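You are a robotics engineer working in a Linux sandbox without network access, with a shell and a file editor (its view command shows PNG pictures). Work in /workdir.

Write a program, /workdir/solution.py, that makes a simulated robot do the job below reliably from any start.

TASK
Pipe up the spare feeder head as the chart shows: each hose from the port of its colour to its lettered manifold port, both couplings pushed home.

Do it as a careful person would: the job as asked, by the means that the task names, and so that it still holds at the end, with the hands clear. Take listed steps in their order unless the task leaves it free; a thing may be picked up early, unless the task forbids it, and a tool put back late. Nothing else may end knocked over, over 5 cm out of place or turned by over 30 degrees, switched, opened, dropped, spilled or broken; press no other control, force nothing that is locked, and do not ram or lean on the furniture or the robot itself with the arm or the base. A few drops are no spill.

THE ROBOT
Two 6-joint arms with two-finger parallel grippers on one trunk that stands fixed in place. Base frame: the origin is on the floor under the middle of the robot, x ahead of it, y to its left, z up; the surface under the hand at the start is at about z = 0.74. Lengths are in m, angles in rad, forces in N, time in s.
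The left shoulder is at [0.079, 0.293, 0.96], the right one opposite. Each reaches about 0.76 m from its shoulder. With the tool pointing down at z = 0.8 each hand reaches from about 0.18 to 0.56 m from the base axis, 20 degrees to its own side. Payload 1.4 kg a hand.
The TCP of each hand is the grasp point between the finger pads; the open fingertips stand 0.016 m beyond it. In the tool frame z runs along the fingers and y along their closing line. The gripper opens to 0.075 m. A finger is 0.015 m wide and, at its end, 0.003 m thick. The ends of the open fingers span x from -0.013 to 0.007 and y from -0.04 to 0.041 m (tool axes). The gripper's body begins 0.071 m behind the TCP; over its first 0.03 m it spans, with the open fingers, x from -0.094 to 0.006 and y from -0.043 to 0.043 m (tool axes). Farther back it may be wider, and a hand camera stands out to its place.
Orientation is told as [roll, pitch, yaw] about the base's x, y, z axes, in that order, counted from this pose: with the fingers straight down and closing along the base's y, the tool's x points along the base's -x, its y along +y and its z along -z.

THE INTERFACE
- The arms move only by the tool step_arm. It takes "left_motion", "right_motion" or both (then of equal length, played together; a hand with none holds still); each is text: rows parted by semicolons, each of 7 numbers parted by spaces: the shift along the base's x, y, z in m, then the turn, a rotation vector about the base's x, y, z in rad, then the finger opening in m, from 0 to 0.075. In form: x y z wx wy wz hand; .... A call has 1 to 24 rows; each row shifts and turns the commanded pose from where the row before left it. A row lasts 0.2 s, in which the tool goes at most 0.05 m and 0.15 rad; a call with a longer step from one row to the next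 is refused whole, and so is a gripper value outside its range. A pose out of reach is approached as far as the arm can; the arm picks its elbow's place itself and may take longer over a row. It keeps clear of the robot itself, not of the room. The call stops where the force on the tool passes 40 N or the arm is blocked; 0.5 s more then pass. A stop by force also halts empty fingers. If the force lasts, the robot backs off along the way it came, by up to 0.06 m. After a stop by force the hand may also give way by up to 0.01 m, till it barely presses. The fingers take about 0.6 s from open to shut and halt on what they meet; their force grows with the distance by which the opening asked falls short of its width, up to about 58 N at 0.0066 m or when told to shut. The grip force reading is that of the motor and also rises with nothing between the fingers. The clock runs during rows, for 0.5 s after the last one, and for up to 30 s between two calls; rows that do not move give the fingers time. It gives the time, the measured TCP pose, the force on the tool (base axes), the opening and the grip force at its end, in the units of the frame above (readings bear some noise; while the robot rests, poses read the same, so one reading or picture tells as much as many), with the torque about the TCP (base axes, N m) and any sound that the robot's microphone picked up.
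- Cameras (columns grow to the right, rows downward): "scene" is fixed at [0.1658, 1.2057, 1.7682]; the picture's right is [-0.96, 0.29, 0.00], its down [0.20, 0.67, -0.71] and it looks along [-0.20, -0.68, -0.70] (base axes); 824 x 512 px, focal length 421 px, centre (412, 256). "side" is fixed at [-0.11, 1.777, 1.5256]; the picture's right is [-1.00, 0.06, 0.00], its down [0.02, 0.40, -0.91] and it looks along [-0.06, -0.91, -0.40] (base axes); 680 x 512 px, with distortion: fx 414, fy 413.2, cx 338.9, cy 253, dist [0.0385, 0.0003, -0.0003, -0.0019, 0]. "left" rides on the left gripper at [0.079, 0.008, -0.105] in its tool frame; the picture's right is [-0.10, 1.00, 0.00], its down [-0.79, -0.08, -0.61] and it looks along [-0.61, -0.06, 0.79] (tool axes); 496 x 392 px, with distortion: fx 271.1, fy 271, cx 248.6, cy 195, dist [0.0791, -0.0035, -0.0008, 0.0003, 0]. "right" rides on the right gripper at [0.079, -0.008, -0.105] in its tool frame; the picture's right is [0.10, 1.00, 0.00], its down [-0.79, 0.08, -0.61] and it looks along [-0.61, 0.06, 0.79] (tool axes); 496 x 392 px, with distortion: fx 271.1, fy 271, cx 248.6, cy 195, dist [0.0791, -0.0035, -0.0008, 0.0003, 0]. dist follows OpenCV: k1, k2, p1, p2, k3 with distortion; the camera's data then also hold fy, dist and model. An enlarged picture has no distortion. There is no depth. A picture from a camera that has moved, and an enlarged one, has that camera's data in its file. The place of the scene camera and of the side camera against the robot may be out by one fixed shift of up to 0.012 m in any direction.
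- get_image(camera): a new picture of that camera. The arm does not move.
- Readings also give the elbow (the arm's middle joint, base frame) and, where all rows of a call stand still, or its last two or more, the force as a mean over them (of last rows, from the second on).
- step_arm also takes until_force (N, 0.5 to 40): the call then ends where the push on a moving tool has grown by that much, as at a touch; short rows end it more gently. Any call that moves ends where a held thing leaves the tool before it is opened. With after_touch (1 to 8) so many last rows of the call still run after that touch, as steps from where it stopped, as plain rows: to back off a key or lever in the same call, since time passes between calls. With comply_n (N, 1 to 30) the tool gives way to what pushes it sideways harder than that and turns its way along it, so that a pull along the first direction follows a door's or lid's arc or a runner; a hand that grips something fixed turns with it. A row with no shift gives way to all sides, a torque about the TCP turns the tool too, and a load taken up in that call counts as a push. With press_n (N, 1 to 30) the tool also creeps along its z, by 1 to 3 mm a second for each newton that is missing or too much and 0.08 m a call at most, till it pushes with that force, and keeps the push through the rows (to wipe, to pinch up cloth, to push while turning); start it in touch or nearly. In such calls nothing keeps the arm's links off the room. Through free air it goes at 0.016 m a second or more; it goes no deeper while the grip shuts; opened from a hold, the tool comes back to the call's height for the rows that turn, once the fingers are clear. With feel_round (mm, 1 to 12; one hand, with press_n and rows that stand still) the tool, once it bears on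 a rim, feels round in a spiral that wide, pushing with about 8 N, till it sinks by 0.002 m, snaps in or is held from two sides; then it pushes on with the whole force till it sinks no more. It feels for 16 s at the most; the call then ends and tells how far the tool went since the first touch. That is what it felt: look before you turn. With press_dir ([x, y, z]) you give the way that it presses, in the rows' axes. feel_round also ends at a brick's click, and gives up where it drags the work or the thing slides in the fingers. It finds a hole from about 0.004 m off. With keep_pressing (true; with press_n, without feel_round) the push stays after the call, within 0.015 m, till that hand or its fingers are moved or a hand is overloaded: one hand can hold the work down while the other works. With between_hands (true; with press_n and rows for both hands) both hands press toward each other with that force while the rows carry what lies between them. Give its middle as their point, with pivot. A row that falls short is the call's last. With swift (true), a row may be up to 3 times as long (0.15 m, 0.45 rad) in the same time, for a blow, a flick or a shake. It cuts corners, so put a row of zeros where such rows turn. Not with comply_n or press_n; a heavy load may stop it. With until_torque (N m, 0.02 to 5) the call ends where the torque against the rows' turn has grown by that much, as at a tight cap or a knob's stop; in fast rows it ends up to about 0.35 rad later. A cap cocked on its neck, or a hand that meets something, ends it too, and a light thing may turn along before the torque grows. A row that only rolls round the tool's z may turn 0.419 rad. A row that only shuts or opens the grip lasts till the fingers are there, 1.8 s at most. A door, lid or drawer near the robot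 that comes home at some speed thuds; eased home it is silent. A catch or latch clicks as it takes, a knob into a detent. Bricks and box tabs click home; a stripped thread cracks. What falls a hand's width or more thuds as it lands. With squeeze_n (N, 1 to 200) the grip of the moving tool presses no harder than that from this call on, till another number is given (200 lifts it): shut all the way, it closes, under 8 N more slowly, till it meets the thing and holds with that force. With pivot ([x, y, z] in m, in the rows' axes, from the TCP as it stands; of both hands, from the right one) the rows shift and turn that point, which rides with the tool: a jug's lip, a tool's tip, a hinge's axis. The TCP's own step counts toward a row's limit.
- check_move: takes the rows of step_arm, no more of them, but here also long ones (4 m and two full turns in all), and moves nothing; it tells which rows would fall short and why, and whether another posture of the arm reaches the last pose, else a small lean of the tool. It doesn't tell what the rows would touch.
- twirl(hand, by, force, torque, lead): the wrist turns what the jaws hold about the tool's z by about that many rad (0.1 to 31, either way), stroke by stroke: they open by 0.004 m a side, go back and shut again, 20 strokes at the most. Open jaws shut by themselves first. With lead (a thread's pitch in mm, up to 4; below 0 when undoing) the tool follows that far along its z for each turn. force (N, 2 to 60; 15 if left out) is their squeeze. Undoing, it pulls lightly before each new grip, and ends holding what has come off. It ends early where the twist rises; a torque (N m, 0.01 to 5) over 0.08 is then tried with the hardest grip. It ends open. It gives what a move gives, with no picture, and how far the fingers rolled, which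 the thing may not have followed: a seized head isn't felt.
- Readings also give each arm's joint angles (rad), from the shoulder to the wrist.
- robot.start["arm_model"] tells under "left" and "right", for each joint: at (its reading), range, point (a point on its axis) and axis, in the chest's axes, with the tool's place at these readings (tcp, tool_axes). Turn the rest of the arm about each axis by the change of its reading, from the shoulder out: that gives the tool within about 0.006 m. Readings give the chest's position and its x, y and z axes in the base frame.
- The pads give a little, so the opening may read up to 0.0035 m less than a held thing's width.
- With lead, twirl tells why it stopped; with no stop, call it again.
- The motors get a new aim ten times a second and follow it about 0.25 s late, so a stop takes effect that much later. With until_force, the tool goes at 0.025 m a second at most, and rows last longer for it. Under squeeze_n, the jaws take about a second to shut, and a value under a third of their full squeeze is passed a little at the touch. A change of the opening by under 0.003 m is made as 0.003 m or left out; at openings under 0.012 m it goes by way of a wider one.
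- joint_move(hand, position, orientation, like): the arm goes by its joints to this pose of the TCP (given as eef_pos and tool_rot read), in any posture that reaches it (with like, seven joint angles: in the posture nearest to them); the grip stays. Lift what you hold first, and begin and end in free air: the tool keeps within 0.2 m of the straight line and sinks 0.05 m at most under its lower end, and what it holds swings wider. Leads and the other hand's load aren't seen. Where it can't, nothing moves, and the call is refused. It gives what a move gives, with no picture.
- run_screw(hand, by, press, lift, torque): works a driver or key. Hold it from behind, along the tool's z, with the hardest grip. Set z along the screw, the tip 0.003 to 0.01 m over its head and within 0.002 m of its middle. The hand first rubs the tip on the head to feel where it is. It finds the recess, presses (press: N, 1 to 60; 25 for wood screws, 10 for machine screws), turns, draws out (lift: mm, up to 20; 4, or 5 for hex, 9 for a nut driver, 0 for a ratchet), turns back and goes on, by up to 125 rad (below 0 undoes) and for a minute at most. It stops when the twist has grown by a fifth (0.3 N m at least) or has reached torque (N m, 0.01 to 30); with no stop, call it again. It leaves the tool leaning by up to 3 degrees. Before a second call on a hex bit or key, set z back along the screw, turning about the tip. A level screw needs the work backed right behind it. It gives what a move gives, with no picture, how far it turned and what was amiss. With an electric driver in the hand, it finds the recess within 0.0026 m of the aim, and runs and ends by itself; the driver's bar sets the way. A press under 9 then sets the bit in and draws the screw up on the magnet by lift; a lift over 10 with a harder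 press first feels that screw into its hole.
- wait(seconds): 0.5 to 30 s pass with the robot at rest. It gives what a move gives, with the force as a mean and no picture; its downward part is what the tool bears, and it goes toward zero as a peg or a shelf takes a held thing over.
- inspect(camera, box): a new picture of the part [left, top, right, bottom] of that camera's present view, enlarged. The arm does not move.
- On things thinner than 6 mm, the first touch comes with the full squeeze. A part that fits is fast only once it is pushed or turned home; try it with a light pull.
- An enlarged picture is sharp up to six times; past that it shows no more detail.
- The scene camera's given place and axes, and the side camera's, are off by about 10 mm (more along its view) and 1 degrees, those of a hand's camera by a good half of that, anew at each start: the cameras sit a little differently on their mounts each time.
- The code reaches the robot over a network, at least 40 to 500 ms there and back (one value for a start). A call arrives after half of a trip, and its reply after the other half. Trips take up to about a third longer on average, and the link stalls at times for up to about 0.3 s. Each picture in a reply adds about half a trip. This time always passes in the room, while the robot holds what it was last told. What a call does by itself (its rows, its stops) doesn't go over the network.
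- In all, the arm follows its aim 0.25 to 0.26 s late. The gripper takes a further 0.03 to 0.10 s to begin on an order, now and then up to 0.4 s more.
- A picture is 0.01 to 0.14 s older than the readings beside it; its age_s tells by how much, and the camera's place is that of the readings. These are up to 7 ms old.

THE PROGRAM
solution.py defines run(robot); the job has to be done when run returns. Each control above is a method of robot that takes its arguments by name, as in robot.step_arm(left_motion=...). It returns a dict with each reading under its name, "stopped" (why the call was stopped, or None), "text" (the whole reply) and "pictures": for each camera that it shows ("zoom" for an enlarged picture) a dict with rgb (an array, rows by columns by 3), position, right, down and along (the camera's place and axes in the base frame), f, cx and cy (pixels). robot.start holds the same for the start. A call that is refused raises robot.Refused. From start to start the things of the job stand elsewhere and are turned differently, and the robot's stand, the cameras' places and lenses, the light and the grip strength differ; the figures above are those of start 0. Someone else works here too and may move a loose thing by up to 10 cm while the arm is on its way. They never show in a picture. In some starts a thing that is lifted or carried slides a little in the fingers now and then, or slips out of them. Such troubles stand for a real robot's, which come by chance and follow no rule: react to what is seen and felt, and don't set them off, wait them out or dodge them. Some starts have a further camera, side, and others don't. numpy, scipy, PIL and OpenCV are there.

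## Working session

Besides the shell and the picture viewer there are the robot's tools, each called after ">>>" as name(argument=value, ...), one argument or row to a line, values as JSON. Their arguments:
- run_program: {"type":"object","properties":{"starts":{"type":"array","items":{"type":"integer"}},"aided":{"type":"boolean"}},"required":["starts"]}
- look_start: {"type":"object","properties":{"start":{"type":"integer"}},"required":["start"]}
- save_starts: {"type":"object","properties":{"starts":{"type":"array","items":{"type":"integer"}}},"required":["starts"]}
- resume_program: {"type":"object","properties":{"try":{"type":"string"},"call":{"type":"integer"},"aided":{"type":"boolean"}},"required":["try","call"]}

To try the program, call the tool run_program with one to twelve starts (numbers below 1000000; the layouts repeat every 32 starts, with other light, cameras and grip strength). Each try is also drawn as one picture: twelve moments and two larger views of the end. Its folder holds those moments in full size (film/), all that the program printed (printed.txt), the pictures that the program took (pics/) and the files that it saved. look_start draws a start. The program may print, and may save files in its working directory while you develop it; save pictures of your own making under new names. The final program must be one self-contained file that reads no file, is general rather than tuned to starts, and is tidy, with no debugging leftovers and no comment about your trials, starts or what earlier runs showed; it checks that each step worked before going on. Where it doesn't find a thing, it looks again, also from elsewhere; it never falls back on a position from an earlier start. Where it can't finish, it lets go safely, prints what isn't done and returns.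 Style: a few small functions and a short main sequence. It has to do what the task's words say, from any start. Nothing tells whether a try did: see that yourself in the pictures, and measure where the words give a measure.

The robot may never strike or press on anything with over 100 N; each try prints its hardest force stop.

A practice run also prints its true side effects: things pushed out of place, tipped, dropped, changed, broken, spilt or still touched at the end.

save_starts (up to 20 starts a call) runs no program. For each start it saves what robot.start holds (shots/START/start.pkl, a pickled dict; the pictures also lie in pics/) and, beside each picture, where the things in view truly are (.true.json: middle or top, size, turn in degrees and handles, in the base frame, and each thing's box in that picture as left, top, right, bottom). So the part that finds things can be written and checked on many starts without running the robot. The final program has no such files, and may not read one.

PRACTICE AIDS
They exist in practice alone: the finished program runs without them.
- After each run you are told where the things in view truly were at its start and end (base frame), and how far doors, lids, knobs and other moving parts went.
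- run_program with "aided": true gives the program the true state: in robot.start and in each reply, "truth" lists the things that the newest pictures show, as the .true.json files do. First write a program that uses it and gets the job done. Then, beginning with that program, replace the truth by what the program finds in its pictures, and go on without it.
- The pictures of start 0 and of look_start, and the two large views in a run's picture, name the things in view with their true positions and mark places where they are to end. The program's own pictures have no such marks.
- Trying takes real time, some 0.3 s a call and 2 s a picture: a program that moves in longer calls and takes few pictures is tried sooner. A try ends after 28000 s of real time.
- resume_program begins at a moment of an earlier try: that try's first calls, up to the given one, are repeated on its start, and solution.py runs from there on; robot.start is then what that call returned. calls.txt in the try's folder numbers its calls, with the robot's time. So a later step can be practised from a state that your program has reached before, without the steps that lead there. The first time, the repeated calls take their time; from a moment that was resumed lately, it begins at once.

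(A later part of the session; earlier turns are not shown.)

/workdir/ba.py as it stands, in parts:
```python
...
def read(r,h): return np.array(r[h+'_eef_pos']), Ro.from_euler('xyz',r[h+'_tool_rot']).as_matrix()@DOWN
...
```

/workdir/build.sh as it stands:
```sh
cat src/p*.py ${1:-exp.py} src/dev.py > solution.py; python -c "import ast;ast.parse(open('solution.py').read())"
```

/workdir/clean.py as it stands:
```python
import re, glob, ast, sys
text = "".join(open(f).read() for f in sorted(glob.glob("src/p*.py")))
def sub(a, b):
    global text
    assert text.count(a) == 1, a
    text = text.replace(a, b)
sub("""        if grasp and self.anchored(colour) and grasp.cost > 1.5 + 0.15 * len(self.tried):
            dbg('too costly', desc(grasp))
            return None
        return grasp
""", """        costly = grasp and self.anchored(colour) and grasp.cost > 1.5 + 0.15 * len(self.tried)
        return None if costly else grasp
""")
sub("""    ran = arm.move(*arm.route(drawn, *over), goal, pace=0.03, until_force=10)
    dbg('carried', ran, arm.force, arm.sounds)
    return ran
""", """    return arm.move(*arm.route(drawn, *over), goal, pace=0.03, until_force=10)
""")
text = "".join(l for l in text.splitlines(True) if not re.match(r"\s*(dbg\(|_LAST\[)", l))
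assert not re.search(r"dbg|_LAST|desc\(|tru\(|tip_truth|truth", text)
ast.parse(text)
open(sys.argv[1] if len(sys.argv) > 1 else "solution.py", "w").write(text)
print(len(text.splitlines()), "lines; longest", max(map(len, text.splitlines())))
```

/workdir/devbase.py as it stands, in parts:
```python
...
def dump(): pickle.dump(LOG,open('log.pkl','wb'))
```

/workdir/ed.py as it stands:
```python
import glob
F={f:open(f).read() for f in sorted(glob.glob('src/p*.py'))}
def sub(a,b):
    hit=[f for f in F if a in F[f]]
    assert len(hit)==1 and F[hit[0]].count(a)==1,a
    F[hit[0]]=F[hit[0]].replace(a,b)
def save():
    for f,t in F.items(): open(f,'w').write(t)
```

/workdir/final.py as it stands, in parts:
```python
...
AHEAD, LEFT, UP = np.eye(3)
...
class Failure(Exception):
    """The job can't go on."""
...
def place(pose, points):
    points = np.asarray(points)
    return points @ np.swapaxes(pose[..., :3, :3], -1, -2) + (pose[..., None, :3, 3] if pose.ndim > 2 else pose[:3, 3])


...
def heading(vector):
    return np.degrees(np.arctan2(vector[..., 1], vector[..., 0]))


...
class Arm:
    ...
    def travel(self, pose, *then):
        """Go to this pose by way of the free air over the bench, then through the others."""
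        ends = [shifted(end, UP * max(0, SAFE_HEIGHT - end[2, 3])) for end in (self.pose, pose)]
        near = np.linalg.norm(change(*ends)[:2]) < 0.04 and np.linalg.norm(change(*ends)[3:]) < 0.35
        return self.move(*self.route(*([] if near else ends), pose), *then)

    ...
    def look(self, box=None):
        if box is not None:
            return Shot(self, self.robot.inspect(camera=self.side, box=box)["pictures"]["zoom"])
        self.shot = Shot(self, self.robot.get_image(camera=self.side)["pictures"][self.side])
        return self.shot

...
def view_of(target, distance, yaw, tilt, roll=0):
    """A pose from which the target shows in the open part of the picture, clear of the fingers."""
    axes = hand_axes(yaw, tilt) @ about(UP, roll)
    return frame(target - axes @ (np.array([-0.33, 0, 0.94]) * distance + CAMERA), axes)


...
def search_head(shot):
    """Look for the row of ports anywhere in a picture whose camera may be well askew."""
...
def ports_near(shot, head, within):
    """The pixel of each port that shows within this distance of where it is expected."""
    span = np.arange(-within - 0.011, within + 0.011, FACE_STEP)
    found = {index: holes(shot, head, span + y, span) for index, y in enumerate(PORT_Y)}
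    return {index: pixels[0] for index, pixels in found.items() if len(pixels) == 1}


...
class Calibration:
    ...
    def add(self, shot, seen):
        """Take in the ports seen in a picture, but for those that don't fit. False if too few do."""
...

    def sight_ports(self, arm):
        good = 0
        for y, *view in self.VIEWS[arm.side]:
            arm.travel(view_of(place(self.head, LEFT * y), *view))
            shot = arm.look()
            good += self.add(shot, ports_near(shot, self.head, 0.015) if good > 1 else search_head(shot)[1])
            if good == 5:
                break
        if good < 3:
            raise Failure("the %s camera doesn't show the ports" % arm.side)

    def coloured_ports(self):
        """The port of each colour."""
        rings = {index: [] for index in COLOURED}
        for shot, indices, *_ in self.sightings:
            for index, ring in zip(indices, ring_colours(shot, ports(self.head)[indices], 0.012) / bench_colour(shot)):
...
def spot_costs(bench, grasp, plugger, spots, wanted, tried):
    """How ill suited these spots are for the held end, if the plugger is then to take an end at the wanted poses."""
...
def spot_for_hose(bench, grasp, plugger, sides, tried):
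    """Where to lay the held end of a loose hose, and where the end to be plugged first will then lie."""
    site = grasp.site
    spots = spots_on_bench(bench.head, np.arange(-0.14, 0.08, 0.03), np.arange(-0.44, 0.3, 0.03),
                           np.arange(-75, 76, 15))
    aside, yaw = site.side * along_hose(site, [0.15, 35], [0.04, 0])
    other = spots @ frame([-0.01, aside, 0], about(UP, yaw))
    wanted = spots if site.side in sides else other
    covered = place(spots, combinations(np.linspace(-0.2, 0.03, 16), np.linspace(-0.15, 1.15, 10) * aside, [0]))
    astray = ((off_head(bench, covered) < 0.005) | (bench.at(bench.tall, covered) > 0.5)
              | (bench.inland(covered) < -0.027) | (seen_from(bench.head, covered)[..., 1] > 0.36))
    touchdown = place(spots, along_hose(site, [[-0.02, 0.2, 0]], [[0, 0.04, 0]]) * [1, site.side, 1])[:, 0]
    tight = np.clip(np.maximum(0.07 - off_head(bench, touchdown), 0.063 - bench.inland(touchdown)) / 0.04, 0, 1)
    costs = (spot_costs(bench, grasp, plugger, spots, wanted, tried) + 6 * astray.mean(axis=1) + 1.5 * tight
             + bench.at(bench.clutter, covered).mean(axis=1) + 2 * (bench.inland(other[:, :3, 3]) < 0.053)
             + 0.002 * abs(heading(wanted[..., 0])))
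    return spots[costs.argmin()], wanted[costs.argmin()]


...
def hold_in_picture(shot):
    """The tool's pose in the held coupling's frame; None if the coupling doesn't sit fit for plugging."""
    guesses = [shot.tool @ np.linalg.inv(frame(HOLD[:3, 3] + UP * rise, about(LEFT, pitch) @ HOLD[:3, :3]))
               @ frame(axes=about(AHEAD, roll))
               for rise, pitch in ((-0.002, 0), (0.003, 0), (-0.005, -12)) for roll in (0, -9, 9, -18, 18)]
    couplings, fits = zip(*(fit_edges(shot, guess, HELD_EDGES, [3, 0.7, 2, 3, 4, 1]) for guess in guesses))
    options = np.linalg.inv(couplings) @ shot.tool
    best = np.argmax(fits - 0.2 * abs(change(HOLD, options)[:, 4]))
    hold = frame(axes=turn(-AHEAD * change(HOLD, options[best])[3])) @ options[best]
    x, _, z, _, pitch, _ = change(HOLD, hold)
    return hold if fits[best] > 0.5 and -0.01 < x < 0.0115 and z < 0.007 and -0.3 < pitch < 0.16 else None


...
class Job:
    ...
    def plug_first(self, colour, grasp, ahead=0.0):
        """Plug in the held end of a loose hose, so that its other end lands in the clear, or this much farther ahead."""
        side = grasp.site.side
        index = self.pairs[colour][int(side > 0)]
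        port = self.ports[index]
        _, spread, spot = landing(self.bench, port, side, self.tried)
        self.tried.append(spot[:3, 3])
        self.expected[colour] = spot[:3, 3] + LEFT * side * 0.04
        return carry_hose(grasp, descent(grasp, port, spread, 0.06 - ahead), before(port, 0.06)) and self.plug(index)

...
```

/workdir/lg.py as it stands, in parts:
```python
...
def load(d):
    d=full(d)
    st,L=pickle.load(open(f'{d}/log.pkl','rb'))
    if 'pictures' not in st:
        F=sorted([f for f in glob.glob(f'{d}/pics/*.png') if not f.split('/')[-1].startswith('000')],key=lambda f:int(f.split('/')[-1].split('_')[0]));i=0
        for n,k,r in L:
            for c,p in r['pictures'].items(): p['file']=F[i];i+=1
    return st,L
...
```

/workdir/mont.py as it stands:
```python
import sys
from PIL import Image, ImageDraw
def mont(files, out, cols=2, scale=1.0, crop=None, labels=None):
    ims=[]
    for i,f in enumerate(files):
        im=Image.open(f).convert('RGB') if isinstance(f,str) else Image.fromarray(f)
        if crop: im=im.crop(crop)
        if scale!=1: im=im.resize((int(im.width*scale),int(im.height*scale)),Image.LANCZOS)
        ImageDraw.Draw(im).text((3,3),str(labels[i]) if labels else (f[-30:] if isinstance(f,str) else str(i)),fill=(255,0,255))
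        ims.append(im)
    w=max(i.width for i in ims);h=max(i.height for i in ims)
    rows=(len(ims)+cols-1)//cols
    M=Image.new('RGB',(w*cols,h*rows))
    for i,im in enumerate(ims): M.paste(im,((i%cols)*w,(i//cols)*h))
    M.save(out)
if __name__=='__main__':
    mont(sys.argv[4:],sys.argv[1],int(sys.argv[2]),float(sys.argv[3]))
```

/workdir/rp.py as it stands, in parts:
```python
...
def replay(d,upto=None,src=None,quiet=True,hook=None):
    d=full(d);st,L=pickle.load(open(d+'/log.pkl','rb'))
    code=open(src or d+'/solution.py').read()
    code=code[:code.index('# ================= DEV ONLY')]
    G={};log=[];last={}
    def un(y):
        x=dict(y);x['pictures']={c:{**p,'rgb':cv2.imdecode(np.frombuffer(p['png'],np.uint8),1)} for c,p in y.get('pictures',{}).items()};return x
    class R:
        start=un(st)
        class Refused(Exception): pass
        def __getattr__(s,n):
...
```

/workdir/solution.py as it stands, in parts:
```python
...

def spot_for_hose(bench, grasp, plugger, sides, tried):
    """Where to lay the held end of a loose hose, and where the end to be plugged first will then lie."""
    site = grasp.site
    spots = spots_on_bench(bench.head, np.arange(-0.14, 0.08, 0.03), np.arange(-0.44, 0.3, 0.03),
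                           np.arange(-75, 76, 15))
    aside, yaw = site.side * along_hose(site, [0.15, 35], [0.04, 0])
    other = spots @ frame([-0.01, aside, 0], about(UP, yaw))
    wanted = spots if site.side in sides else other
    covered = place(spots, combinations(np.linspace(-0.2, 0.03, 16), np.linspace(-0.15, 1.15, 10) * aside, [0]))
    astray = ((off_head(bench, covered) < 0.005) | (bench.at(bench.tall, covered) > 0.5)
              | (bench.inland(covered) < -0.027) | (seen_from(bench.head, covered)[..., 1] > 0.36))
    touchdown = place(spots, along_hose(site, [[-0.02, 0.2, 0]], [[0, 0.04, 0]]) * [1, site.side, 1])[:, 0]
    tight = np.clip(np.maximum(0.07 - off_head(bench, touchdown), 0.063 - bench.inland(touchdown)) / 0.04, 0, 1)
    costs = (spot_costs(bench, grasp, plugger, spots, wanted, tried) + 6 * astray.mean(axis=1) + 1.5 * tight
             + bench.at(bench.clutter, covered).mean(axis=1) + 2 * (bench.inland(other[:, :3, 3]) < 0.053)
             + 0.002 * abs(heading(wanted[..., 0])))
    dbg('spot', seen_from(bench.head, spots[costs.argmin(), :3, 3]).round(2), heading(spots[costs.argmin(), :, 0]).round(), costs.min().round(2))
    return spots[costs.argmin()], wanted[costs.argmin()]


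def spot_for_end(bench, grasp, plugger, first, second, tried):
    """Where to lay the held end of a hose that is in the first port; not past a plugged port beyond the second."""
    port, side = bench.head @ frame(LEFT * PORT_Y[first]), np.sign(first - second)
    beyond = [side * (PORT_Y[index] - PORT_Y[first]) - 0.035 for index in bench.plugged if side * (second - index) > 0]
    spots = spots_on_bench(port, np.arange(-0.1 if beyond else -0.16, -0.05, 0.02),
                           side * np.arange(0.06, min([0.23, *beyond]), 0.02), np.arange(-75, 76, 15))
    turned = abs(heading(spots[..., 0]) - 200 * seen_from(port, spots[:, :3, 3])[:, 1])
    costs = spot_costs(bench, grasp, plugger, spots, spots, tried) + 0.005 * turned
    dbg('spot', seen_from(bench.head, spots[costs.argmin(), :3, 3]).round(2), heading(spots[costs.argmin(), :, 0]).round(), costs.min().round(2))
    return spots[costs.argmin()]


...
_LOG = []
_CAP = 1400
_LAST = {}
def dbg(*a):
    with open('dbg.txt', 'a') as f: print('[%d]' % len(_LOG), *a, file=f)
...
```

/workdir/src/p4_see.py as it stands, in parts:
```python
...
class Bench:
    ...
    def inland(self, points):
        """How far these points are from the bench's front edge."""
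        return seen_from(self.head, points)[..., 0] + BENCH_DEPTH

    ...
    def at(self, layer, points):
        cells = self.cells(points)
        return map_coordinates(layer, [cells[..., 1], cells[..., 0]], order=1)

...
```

```bash
cd /workdir; mkdir -p old/v8a && cp -r src old/v8a/; cat > e90.py <<'E'
from ed import *
sub('''    def sight_ports(self, arm):
        good = 0
        for y, *view in self.VIEWS[arm.side]:
            arm.travel(view_of(place(self.head, LEFT * y), *view))
            shot = arm.look()
            good += self.add(shot, ports_near(shot, self.head, 0.015) if good > 1 else search_head(shot)[1])
            if good == 5:
                break
        if good < 3:
            raise Failure("the %s camera doesn't show the ports" % arm.side)
''','''    def sight_ports(self, arm):
        """Look at the ports from several sides. If the views don't agree, begin anew with another one."""
        for views in self.VIEWS[arm.side], self.VIEWS[arm.side][::-1]:
            good = 0
            for y, *view in views:
                arm.travel(view_of(place(self.head, LEFT * y), *view))
                shot = arm.look()
                good += self.add(shot, ports_near(shot, self.head, 0.015) if good > 1 else search_head(shot)[1])
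                if good == 5:
                    break
            if good >= 3:
                return
            self.sightings = [sighting for sighting in self.sightings if sighting[0].arm is not arm]
        raise Failure("the %s camera doesn't show the ports" % arm.side)
''')
sub('-0.3 < pitch < 0.16','-0.3 < pitch < 0.25')
sub('''    costs = (spot_costs(bench, grasp, plugger, spots, wanted, tried) + 6 * astray.mean(axis=1) + 1.5 * tight
             + bench.at(bench.clutter, covered).mean(axis=1) + 2 * (bench.inland(other[:, :3, 3]) < 0.053)
             + 0.002 * abs(heading(wanted[..., 0])))
''','''    # A hose that keeps giving trouble may be kinked, and stretch out straight behind the hand.
    overhang = np.clip(-bench.inland(place(spots, [-0.33 * AHEAD])[:, 0]) / 0.15, 0, 1)
    costs = (spot_costs(bench, grasp, plugger, spots, wanted, tried) + 6 * astray.mean(axis=1) + 1.5 * tight
             + bench.at(bench.clutter, covered).mean(axis=1) + 2 * (bench.inland(other[:, :3, 3]) < 0.053)
             + 0.002 * abs(heading(wanted[..., 0])) + 0.15 * min(len(tried), 6) * overhang)
''')
sub('''        """Plug in the held end of a loose hose, so that its other end lands in the clear, or this much farther ahead."""''',
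'''        """Plug in the held end of a loose hose so that its other end lands in the clear, or this much farther on."""''')
save()
E
python e90.py; sh build.sh; python clean.py final.py; python lint.py final.py; cat src/p4_see.py | sed -n 1,90p
```

```text
1555 lines; longest 120
long fit_edges 28
long best_grasp 29
long push 28
unused function run
undefined set()
lines >120: []

# ---------------------------------------------------------------- what lies on the bench

# How deep the bench is in front of the ports.
BENCH_DEPTH = 0.235

# A loose end of a hose: the coupling's pose, and points 6 mm apart along the hose from there.
End = namedtuple("End", "coupling hose")

# Points round the middle of a lying coupling in mm, and how much its colour counts at them.
FLANKS = combinations([-9, -3, 3, 9], [-5.5, 5.5], [0])
SURROUND = [(combinations([-12, -4, 4, 12], [-15, 15], [0]), -0.4), (combinations([28, 33], [-5, 0, 5], [0]), -0.5),
            (combinations([-28, -33], [-8, 8], [0]), -0.5), (combinations([-29, -33, -37], [0], [0]), 0.3)]


def fill_hull(image, points, value):
    cv2.fillConvexPoly(image, cv2.convexHull(np.int32(np.rint(np.clip(points, -9999, 9999)))), value)


class Bench:
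    """The bench from above, each part as it was last seen."""
    STEP, CORNER = 0.0015, np.array([0.14, -0.50])
    POINTS = grid(np.arange(0.14, 0.82, STEP), np.arange(-0.50, 0.82, STEP)) + UP * (BENCH + 0.006)

    def __init__(self, head):
        self.head, self.plugged = head, set()
        self.image, self.known = np.ones(self.POINTS.shape, np.float32), np.zeros(self.POINTS.shape[:2], bool)

    @property
    def boxes(self):
        return [*HEAD_BOXES, *(PLUGGED_BOX + LEFT * PORT_Y[index] for index in self.plugged)]

    def inland(self, points):
        """How far these points are from the bench's front edge."""
        return seen_from(self.head, points)[..., 0] + BENCH_DEPTH

    def cells(self, points):
        return ((np.asarray(points)[..., :2] - self.CORNER) / self.STEP)[..., ::-1]

    def at(self, layer, points):
        cells = self.cells(points)
        return map_coordinates(layer, [cells[..., 1], cells[..., 0]], order=1)

    def visible(self, shot):
        """Where the picture shows the bench steeply enough, past the fingers and the head."""
        free = np.ones(shot.rgb.shape[:2], np.float32)
        for finger in finger_corners(shot.width):
            fill_hull(free, shot.pixels(place(shot.tool, finger)), 0)
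        free[int(shot.pixels(place(shot.tool, [0.007, 0, -0.058]))[1]):] = 0
        steep = unit(shot.eye - self.POINTS)[..., 2] > 0.5
        seen = np.uint8((shot.sample(self.POINTS, cv2.erode(free, np.ones((9, 9)))) > 0.99) & steep)
        for box in self.boxes:
            corners = place(self.head, combinations(*box.T))
            stretch = (shot.eye[2] - self.POINTS[0, 0, 2]) / np.maximum(shot.eye[2] - corners[:, 2:], 0.01)
            fill_hull(seen, self.cells(shot.eye + (corners - shot.eye) * stretch), 0)
        return cv2.erode(seen, np.ones((5, 5))) > 0

    def see(self, shot):
        self.shot, self.seen = shot, self.visible(shot)
        self.image[self.seen] = (shot.sample(self.POINTS) / bench_colour(shot))[self.seen]
        self.known |= self.seen
        self.sort_out()

    def sort_out(self):
        """Tell the bare bench from small things on it and from large ones, which may be tall."""
        light, chroma = light_and_chroma(self.image)
        self.ground = cv2.medianBlur(np.uint8(np.clip(light * 100, 1, 255)), 41) / np.float32(100)
        solid = (light > 1.27) | (light < 0.6) | (abs(chroma) > 0.35)
        crowded = cv2.blur(np.float32(solid), (35, 35)) > 0.12 + 0.6 * cv2.blur(np.float32(self.known), (35, 35))
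        large = cv2.dilate(cv2.erode(np.uint8(crowded & self.known), np.ones((7, 7))), np.ones((25, 25)))
        self.open = cv2.dilate(large, np.ones((9, 9))) == 0
        self.tall = np.float32(large * (self.inland(self.POINTS) > 0.033))
        self.clutter = np.float32((light > 1.3 * self.ground) | (light < 0.6) | (abs(chroma) > 0.33))

    def taken(self):
        """Where not to lay anything: on other things, before the plugged ports, and on what hasn't been seen."""
        x, y, _ = np.moveaxis(seen_from(self.head, self.POINTS), -1, 0)
        plugged = PORT_Y[list(self.plugged)]
        piped = (abs(x + 0.08) < 0.08) & (y > min(plugged, default=1) - 0.005) & (y < max(plugged, default=-1) + 0.005)
        return cv2.blur(np.float32(self.clutter + self.tall + 0.2 * piped + 0.05 * ~self.known), (7, 7))

    def layer(self, colour):
        return share(colour, self.image, self.ground) * self.open

    def strands(self, colour):
        """The layer of a colour without patches that are too wide for a hose."""
        layer = self.layer(colour)
        return layer * (cv2.dilate(cv2.erode(layer, np.uint8(disc(6.5))), np.uint8(disc(10))) < 0.4)

    def forget(self, colour):
```

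```bash
cd /workdir; cat > t84.py <<'E'
import os,sys; os.environ['LEAN']='1'
from rp import *
import re
new=open('solution.py').read()
src=new[new.index('def spot_for_hose'):new.index('def spot_for_end')].replace('def spot_for_hose','def spot_new').replace("dbg('spot'","print('   new',len(_LOG),len(tried),'side',site.side").replace("costs.min().round(2))","costs.min().round(2),overhang[costs.argmin()].round(2),flush=True)")
def hook(G,keep,log):
    exec(src,G); old=G['spot_for_hose']
    def f(bench,grasp,*a):
        G['spot_new'](bench,grasp,*a); r=old(bench,grasp,*a)
        print('   old',G['seen_from'](bench.head,r[0][:3,3]).round(2),G['heading'](r[0][:,0]).round(),flush=True); return r
    G['spot_for_hose']=f
replay(sys.argv[1],hook=hook,upto=int(sys.argv[2]))
E
(timeout 400 python t84.py 045_start212 790 > o1.txt 2>&1 &) ; timeout 400 python t84.py 045_start127 900 > o2.txt 2>&1; sleep 20; cat o1.txt; echo; cat o2.txt
```

```text
   new 58 0 side -1.0 [-0.02  0.28 -0.03] -16.0 0.07 0.69
   old [-0.02  0.28 -0.03] -16.0
   new 109 2 side 1 [-0.08  0.1  -0.03] -31.0 0.47 0.87
   old [-0.08  0.1  -0.03] -31.0
   new 184 4 side 1 [-0.08  0.16 -0.03] -16.0 1.01 1.0
   old [-0.08  0.16 -0.03] -16.0
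   new 229 6 side 1 [-0.14 -0.41 -0.03] -76.0 1.16 0.0
   old [-0.14  0.13 -0.03] -46.0
   new 250 8 side 1 [-0.14 -0.41 -0.03] -76.0 1.16 0.0
   old [-0.05 -0.23 -0.03] -1.0
   new 347 13 side 1 [-0.14 -0.41 -0.03] -76.0 1.18 0.0
   old [-0.05 -0.08 -0.03] -1.0
   new 397 0 side 1.0 [-0.14 -0.41 -0.03] -76.0 0.64 0.0
   old [-0.14 -0.41 -0.03] -76.0
   new 474 0 side -1 [-0.05 -0.2  -0.03] -1.0 0.08 0.97
   old [-0.05 -0.2  -0.03] -1.0
   new 490 1 side -1 [-0.05 -0.14 -0.03] -1.0 0.25 0.97
   old [-0.05 -0.14 -0.03] -1.0
   new 563 4 side 1 [-0.14 -0.41 -0.03] -76.0 0.63 0.0
   old [-0.14 -0.41 -0.03] -76.0
   new 668 10 side 1 [-0.14 -0.41 -0.03] -76.0 1.03 0.0
   old [-0.05 -0.32 -0.03] -1.0
   new 787 14 side -1 [-0.05 -0.26 -0.03] -31.0 1.22 0.67
   old [-0.05 -0.14 -0.03] -1.0

   new 102 0 side 1 [-0.14 -0.38 -0.03] -76.0 0.2 0.0
   old [-0.14 -0.38 -0.03] -76.0
   new 117 1 side -1 [-0.08 -0.2  -0.03] 29.0 0.23 0.87
   old [-0.08 -0.2  -0.03] 29.0
   new 179 3 side -1 [-0.02  0.28 -0.03] -16.0 0.38 0.69
   old [-0.02  0.28 -0.03] -16.0
   new 312 7 side 1 [-0.14 -0.41 -0.03] -76.0 1.05 0.0
   old [-0.08  0.13 -0.03] -16.0
   new 429 12 side 1 [-0.14 -0.41 -0.03] -76.0 1.05 0.0
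   old [-0.05 -0.26 -0.03] -1.0
   new 486 0 side 1.0 [-0.05 -0.26 -0.03] -1.0 0.47 0.97
   old [-0.05 -0.26 -0.03] -1.0
   new 537 2 side -1 [-0.02  0.28 -0.03] -16.0 0.28 0.69
   old [-0.02  0.28 -0.03] -16.0
   new 558 4 side 1 [-0.14 -0.41 -0.03] -76.0 0.63 0.0
   old [-0.08  0.1  -0.03] -31.0
   new 630 0 side 1.0 [-0.14 -0.41 -0.03] -76.0 0.55 0.0
   old [-0.14 -0.41 -0.03] -76.0
   new 708 0 side -1.0 [-0.05  0.28 -0.03] -16.0 0.31 0.89
   old [-0.05  0.28 -0.03] -16.0
   new 780 0 side 1.0 [-0.05  0.22 -0.03] -1.0 0.05 0.97
   old [-0.05  0.22 -0.03] -1.0
```

```bash
cd /workdir; cat > t85.py <<'E'
import os,sys; os.environ['LEAN']='1'
from rp import *
import re
new=open('solution.py').read()
src=new[new.index('def spot_for_hose'):new.index('def spot_for_end')].replace('def spot_for_hose','def spot_new')
src=src[:src.index("    dbg('spot'")].replace("+ 0.15 * min(len(tried), 6) * overhang","").replace("np.arange(-0.14, 0.08, 0.03)","np.arange(-0.14, 0.2, 0.03)")+"    return spots,costs\n"
out=[]
def hook(G,keep,log):
    exec(src,G); old=G['spot_for_hose']
    def f(bench,grasp,plugger,sides,tried):
        if len(tried)>=2:
            spots,costs=G['spot_new'](bench,grasp,plugger,sides,tried)
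            out.append((len(log),len(tried),grasp.site.side,grasp.site.behind,np.linalg.inv(bench.head)@spots,costs))
            pickle.dump(out,open('spots_%s.pkl'%sys.argv[1],'wb'))
        return old(bench,grasp,plugger,sides,tried)
    G['spot_for_hose']=f
replay(sys.argv[1],hook=hook,upto=int(sys.argv[2]))
E
(timeout 400 python t85.py 045_start212 790 > o1.txt 2>&1 &) ; timeout 400 python t85.py 045_start127 570 > o2.txt 2>&1; while pgrep -f t85.py >/dev/null; do sleep 2; done; cat o1.txt o2.txt; cat > t86.py <<'E'
import pickle,numpy as np
np.set_printoptions(precision=2,suppress=True,linewidth=200)
for r in ('045_start212','045_start127'):
  for n,t,side,behind,S,c in pickle.load(open('spots_%s.pkl'%r,'rb')):
    P=np.array([[-0.3,0,0,1],[-0.05,-0.17*side,0,1]]).T
    inl=(S@P)[:,0].min(axis=1)+0.235
    o=np.clip(-inl/0.12,0,1); h=np.degrees(np.arctan2(S[:,1,0],S[:,0,0]))
    s='%d t%d s%+d: '%(n,t,side)
    for w in (0,0.5,1,2):
        i=(c+w*o).argmin(); s+=' | %s h%.0f c%.2f o%.2f'%(S[i,:2,3],h[i],c[i],o[i])
    print(s)
E
python t86.py
```

```text
109 t2 s+1:  | [-0.08  0.1 ] h-30 c0.21 o0.87 | [-0.08  0.1 ] h-30 c0.21 o0.87 | [-0.08  0.1 ] h-30 c0.21 o0.87 | [-0.08  0.13] h-45 c0.62 o0.48
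184 t4 s+1:  | [-0.08  0.16] h-15 c0.41 o1.00 | [-0.08  0.16] h-15 c0.41 o1.00 | [-0.08  0.16] h-45 c0.90 o0.48 | [-0.08  0.16] h-60 c1.30 o0.14
229 t6 s+1:  | [-0.14  0.13] h-45 c0.62 o0.98 | [-0.14  0.13] h-45 c0.62 o0.98 | [-0.05  0.22] h30 c0.85 o0.62 | [0.16 0.25] h-0 c1.85 o0.00
250 t8 s+1:  | [-0.05 -0.23] h-0 c0.69 o0.96 | [-0.05  0.22] h30 c0.85 o0.62 | [-0.05  0.22] h30 c0.85 o0.62 | [0.16 0.25] h-0 c1.84 o0.00
347 t13 s+1:  | [-0.05 -0.08] h-0 c0.72 o0.96 | [-0.05  0.22] h30 c0.85 o0.62 | [-0.05  0.22] h30 c0.85 o0.62 | [0.16 0.25] h-0 c1.85 o0.00
563 t4 s+1:  | [-0.14 -0.41] h-75 c0.63 o0.68 | [-0.14 -0.41] h-75 c0.63 o0.68 | [-0.14 -0.41] h-75 c0.63 o0.68 | [-0.11 -0.41] h-75 c0.93 o0.43
668 t10 s+1:  | [-0.05 -0.32] h-0 c0.65 o0.96 | [-0.05 -0.32] h-0 c0.65 o0.96 | [-0.05 -0.32] h-0 c0.65 o0.96 | [0.16 0.25] h-0 c1.84 o0.00
787 t14 s-1:  | [-0.05 -0.14] h-0 c0.51 o0.96 | [-0.05 -0.26] h-30 c0.62 o0.62 | [-0.05 -0.26] h-30 c0.62 o0.62 | [-0.02 -0.32] h-45 c1.25 o0.00
179 t3 s-1:  | [-0.02  0.28] h-15 c0.07 o0.62 | [-0.02  0.28] h-15 c0.07 o0.62 | [0.01 0.28] h-30 c0.52 o0.12 | [0.04 0.28] h-30 c0.74 o0.00
312 t7 s+1:  | [-0.08  0.13] h-15 c0.22 o1.00 | [-0.08  0.13] h-15 c0.22 o1.00 | [-0.08  0.13] h-45 c0.62 o0.48 | [-0.08  0.16] h-60 c1.28 o0.14
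429 t12 s+1:  | [-0.05 -0.26] h-0 c0.47 o0.96 | [-0.05 -0.26] h-0 c0.47 o0.96 | [-0.05 -0.26] h-0 c0.47 o0.96 | [-0.08  0.19] h-60 c1.55 o0.14
537 t2 s-1:  | [-0.02  0.28] h-15 c0.08 o0.62 | [-0.02  0.28] h-15 c0.08 o0.62 | [0.01 0.28] h-30 c0.51 o0.12 | [0.04 0.28] h-30 c0.74 o0.00
558 t4 s+1:  | [-0.08  0.1 ] h-30 c0.42 o0.87 | [-0.08  0.1 ] h-30 c0.42 o0.87 | [-0.08  0.1 ] h-30 c0.42 o0.87 | [-0.05  0.13] h-45 c1.19 o0.23
```

```bash
cd /workdir; cat > e91.py <<'E'
from ed import *
sub('''    # A hose that keeps giving trouble may be kinked, and stretch out straight behind the hand.
    overhang = np.clip(-bench.inland(place(spots, [-0.33 * AHEAD])[:, 0]) / 0.15, 0, 1)
''','''    # A hose that keeps giving trouble may be kinked, and come down straight behind the hand or on its other side.
    strays = place(spots, [[-0.3, 0, 0], [-0.05, -0.17 * site.side, 0]])
    overhang = np.clip(-bench.inland(strays).min(axis=1) / 0.12, 0, 1)
''')
sub("0.15 * min(len(tried), 6) * overhang","0.15 * min(len(tried), 7) * overhang")
save()
E
python e91.py; sh build.sh; cat > t87.py <<'E'
import os,sys; os.environ['LEAN']='1'
from rp import *
replay('045_start212',src='solution.py',quiet=False,upto=115)
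E
(timeout 300 python t87.py 2>&1 | grep -E "spot|exception|diverged" > o1.txt &); python clean.py final.py; python lint.py final.py; cat chk.py; sleep 45; cat o1.txt
```

```text
1556 lines; longest 120
long fit_edges 28
long best_grasp 29
long push 28
unused function run
undefined set()
lines >120: []
"""replays a logged try through the clean file and checks that it makes the same calls"""
import sys,pickle,numpy as np,cv2
G={};exec(open(sys.argv[1]).read(),G)
st,L=pickle.load(open('runs/%s/log.pkl'%sys.argv[2],'rb'))
def un(y):
    x=dict(y);x['pictures']={c:{**p,'rgb':cv2.imdecode(np.frombuffer(p['png'],np.uint8),1)} for c,p in y.get('pictures',{}).items()};return x
class R:
    Refused=KeyError;start=un(st);n=0;diff=0
    def __getattr__(s,name):
        def call(**k):
            e=L[s.n];s.n+=1;assert e[0]==name,(s.n,e[0],name);s.diff+=e[1]!=k;return un(e[2])
        return call
r=R();G['run'](r);print(sys.argv[2],'calls',r.n,'of',len(L),'differing',r.diff)
[58] spot [-0.02  0.28 -0.03] -16.0 0.07
[109] spot [-0.08  0.1  -0.03] -31.0 0.47
```

```bash
cd /workdir; echo "045_start122 38" > replay.txt; sed -i 's/^_CAP = 1400/_CAP = 56/' solution.py; sed -n 36,41p runs/045_start122/calls.txt | cut -c1-120
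```

```text
36 82.1 s get_image
37 86.3 s step_arm
38 86.4 s get_image
39 94.7 s step_arm
40 95.9 s step_arm
```

>>> resume_program(
  try="045_start122",
  call=38,
)

```text
start 122: the program ran to its end; ended at 143 s after 18 calls; force stops 0; side effects: none; picture: runs/046_start122/film.png
truly, at the start (base frame, m): green hose middle [0.594, 0.549, 0.75]; green coupling middle [0.715, 0.582, 0.748], turned -87.0 degrees; green coupling middle [0.718, 0.522, 0.748], turned -87.0 degrees; red hose middle [0.46, 0.619, 0.744]; red coupling middle [0.584, 0.59, 0.748], turned -117.0 degrees; red coupling middle [0.557, 0.537, 0.748], turned -117.0 degrees; blue hose middle [0.649, 0.253, 0.744]; blue coupling middle [0.696, 0.134, 0.748], turned -172.0 degrees; blue coupling middle [0.636, 0.126, 0.748], turned -172.0 degrees; yellow hose middle [0.518, -0.011, 0.744]; yellow coupling middle [0.645, 0.014, 0.748], turned -95.0 degrees; yellow coupling middle [0.64, -0.046, 0.748], turned -95.0 degrees; white hose middle [0.408, -0.117, 0.744]; white coupling middle [0.535, -0.108, 0.748], turned -100.0 degrees; white coupling middle [0.525, -0.167, 0.748], turned -100.0 degrees; end cone middle [0.533, -0.505, 0.751], turned -90.0 degrees
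truly, at the end (base frame, m): green hose middle [0.594, 0.549, 0.75]; green coupling middle [0.715, 0.582, 0.748], turned -87.0 degrees; green coupling middle [0.718, 0.522, 0.748], turned -87.0 degrees; red hose middle [0.46, 0.619, 0.744]; red coupling middle [0.584, 0.59, 0.748], turned -117.0 degrees; red coupling middle [0.557, 0.537, 0.748], turned -117.0 degrees; blue hose middle [0.649, 0.253, 0.744]; blue coupling middle [0.696, 0.134, 0.748], turned -172.0 degrees; blue coupling middle [0.636, 0.126, 0.748], turned -172.0 degrees; yellow hose middle [0.518, -0.011, 0.744]; yellow coupling middle [0.645, 0.014, 0.748], turned -95.0 degrees; yellow coupling middle [0.64, -0.046, 0.748], turned -95.0 degrees; white hose middle [0.408, -0.117, 0.744]; white coupling middle [0.535, -0.108, 0.748], turned -100.0 degrees; white coupling middle [0.525, -0.167, 0.748], turned -100.0 degrees; end cone middle [0.533, -0.505, 0.751], turned -90.0 degrees
        ^^^^^^^^^^^^^^^^^^^^^^^^^^^^^
RuntimeError: dev cap
```

```bash
cd /workdir; grep -E "sighting" runs/046_start122/dbg.txt | awk -F'[][]' '$2>38'; python clean.py; python lint.py solution.py; md5sum solution.py; mkdir -p old/v8b; cp solution.py old/v8b/final.py; cp -r src old/v8b/; grep -nE "dbg|_LAST|open\(|pickle" solution.py
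```

```text
[40] sighting right [0, 1, 2, 3, 4, 5, 6, 7, 8, 9] 1.3
[42] sighting right [4, 5, 6, 7, 8, 9] 3.3
[44] sighting right [2, 3, 4, 5, 6, 7, 8] 1.8
[46] sighting right [4, 5, 6, 7, 8, 9] 2.1
[48] sighting right [0, 2, 3, 4, 5, 6, 7, 8] 3.1
1556 lines; longest 120
long fit_edges 28
long best_grasp 29
long push 28
unused function run
undefined set()
lines >120: []
4f883ff6cc0df93f933c4799872c2f23  solution.py
```

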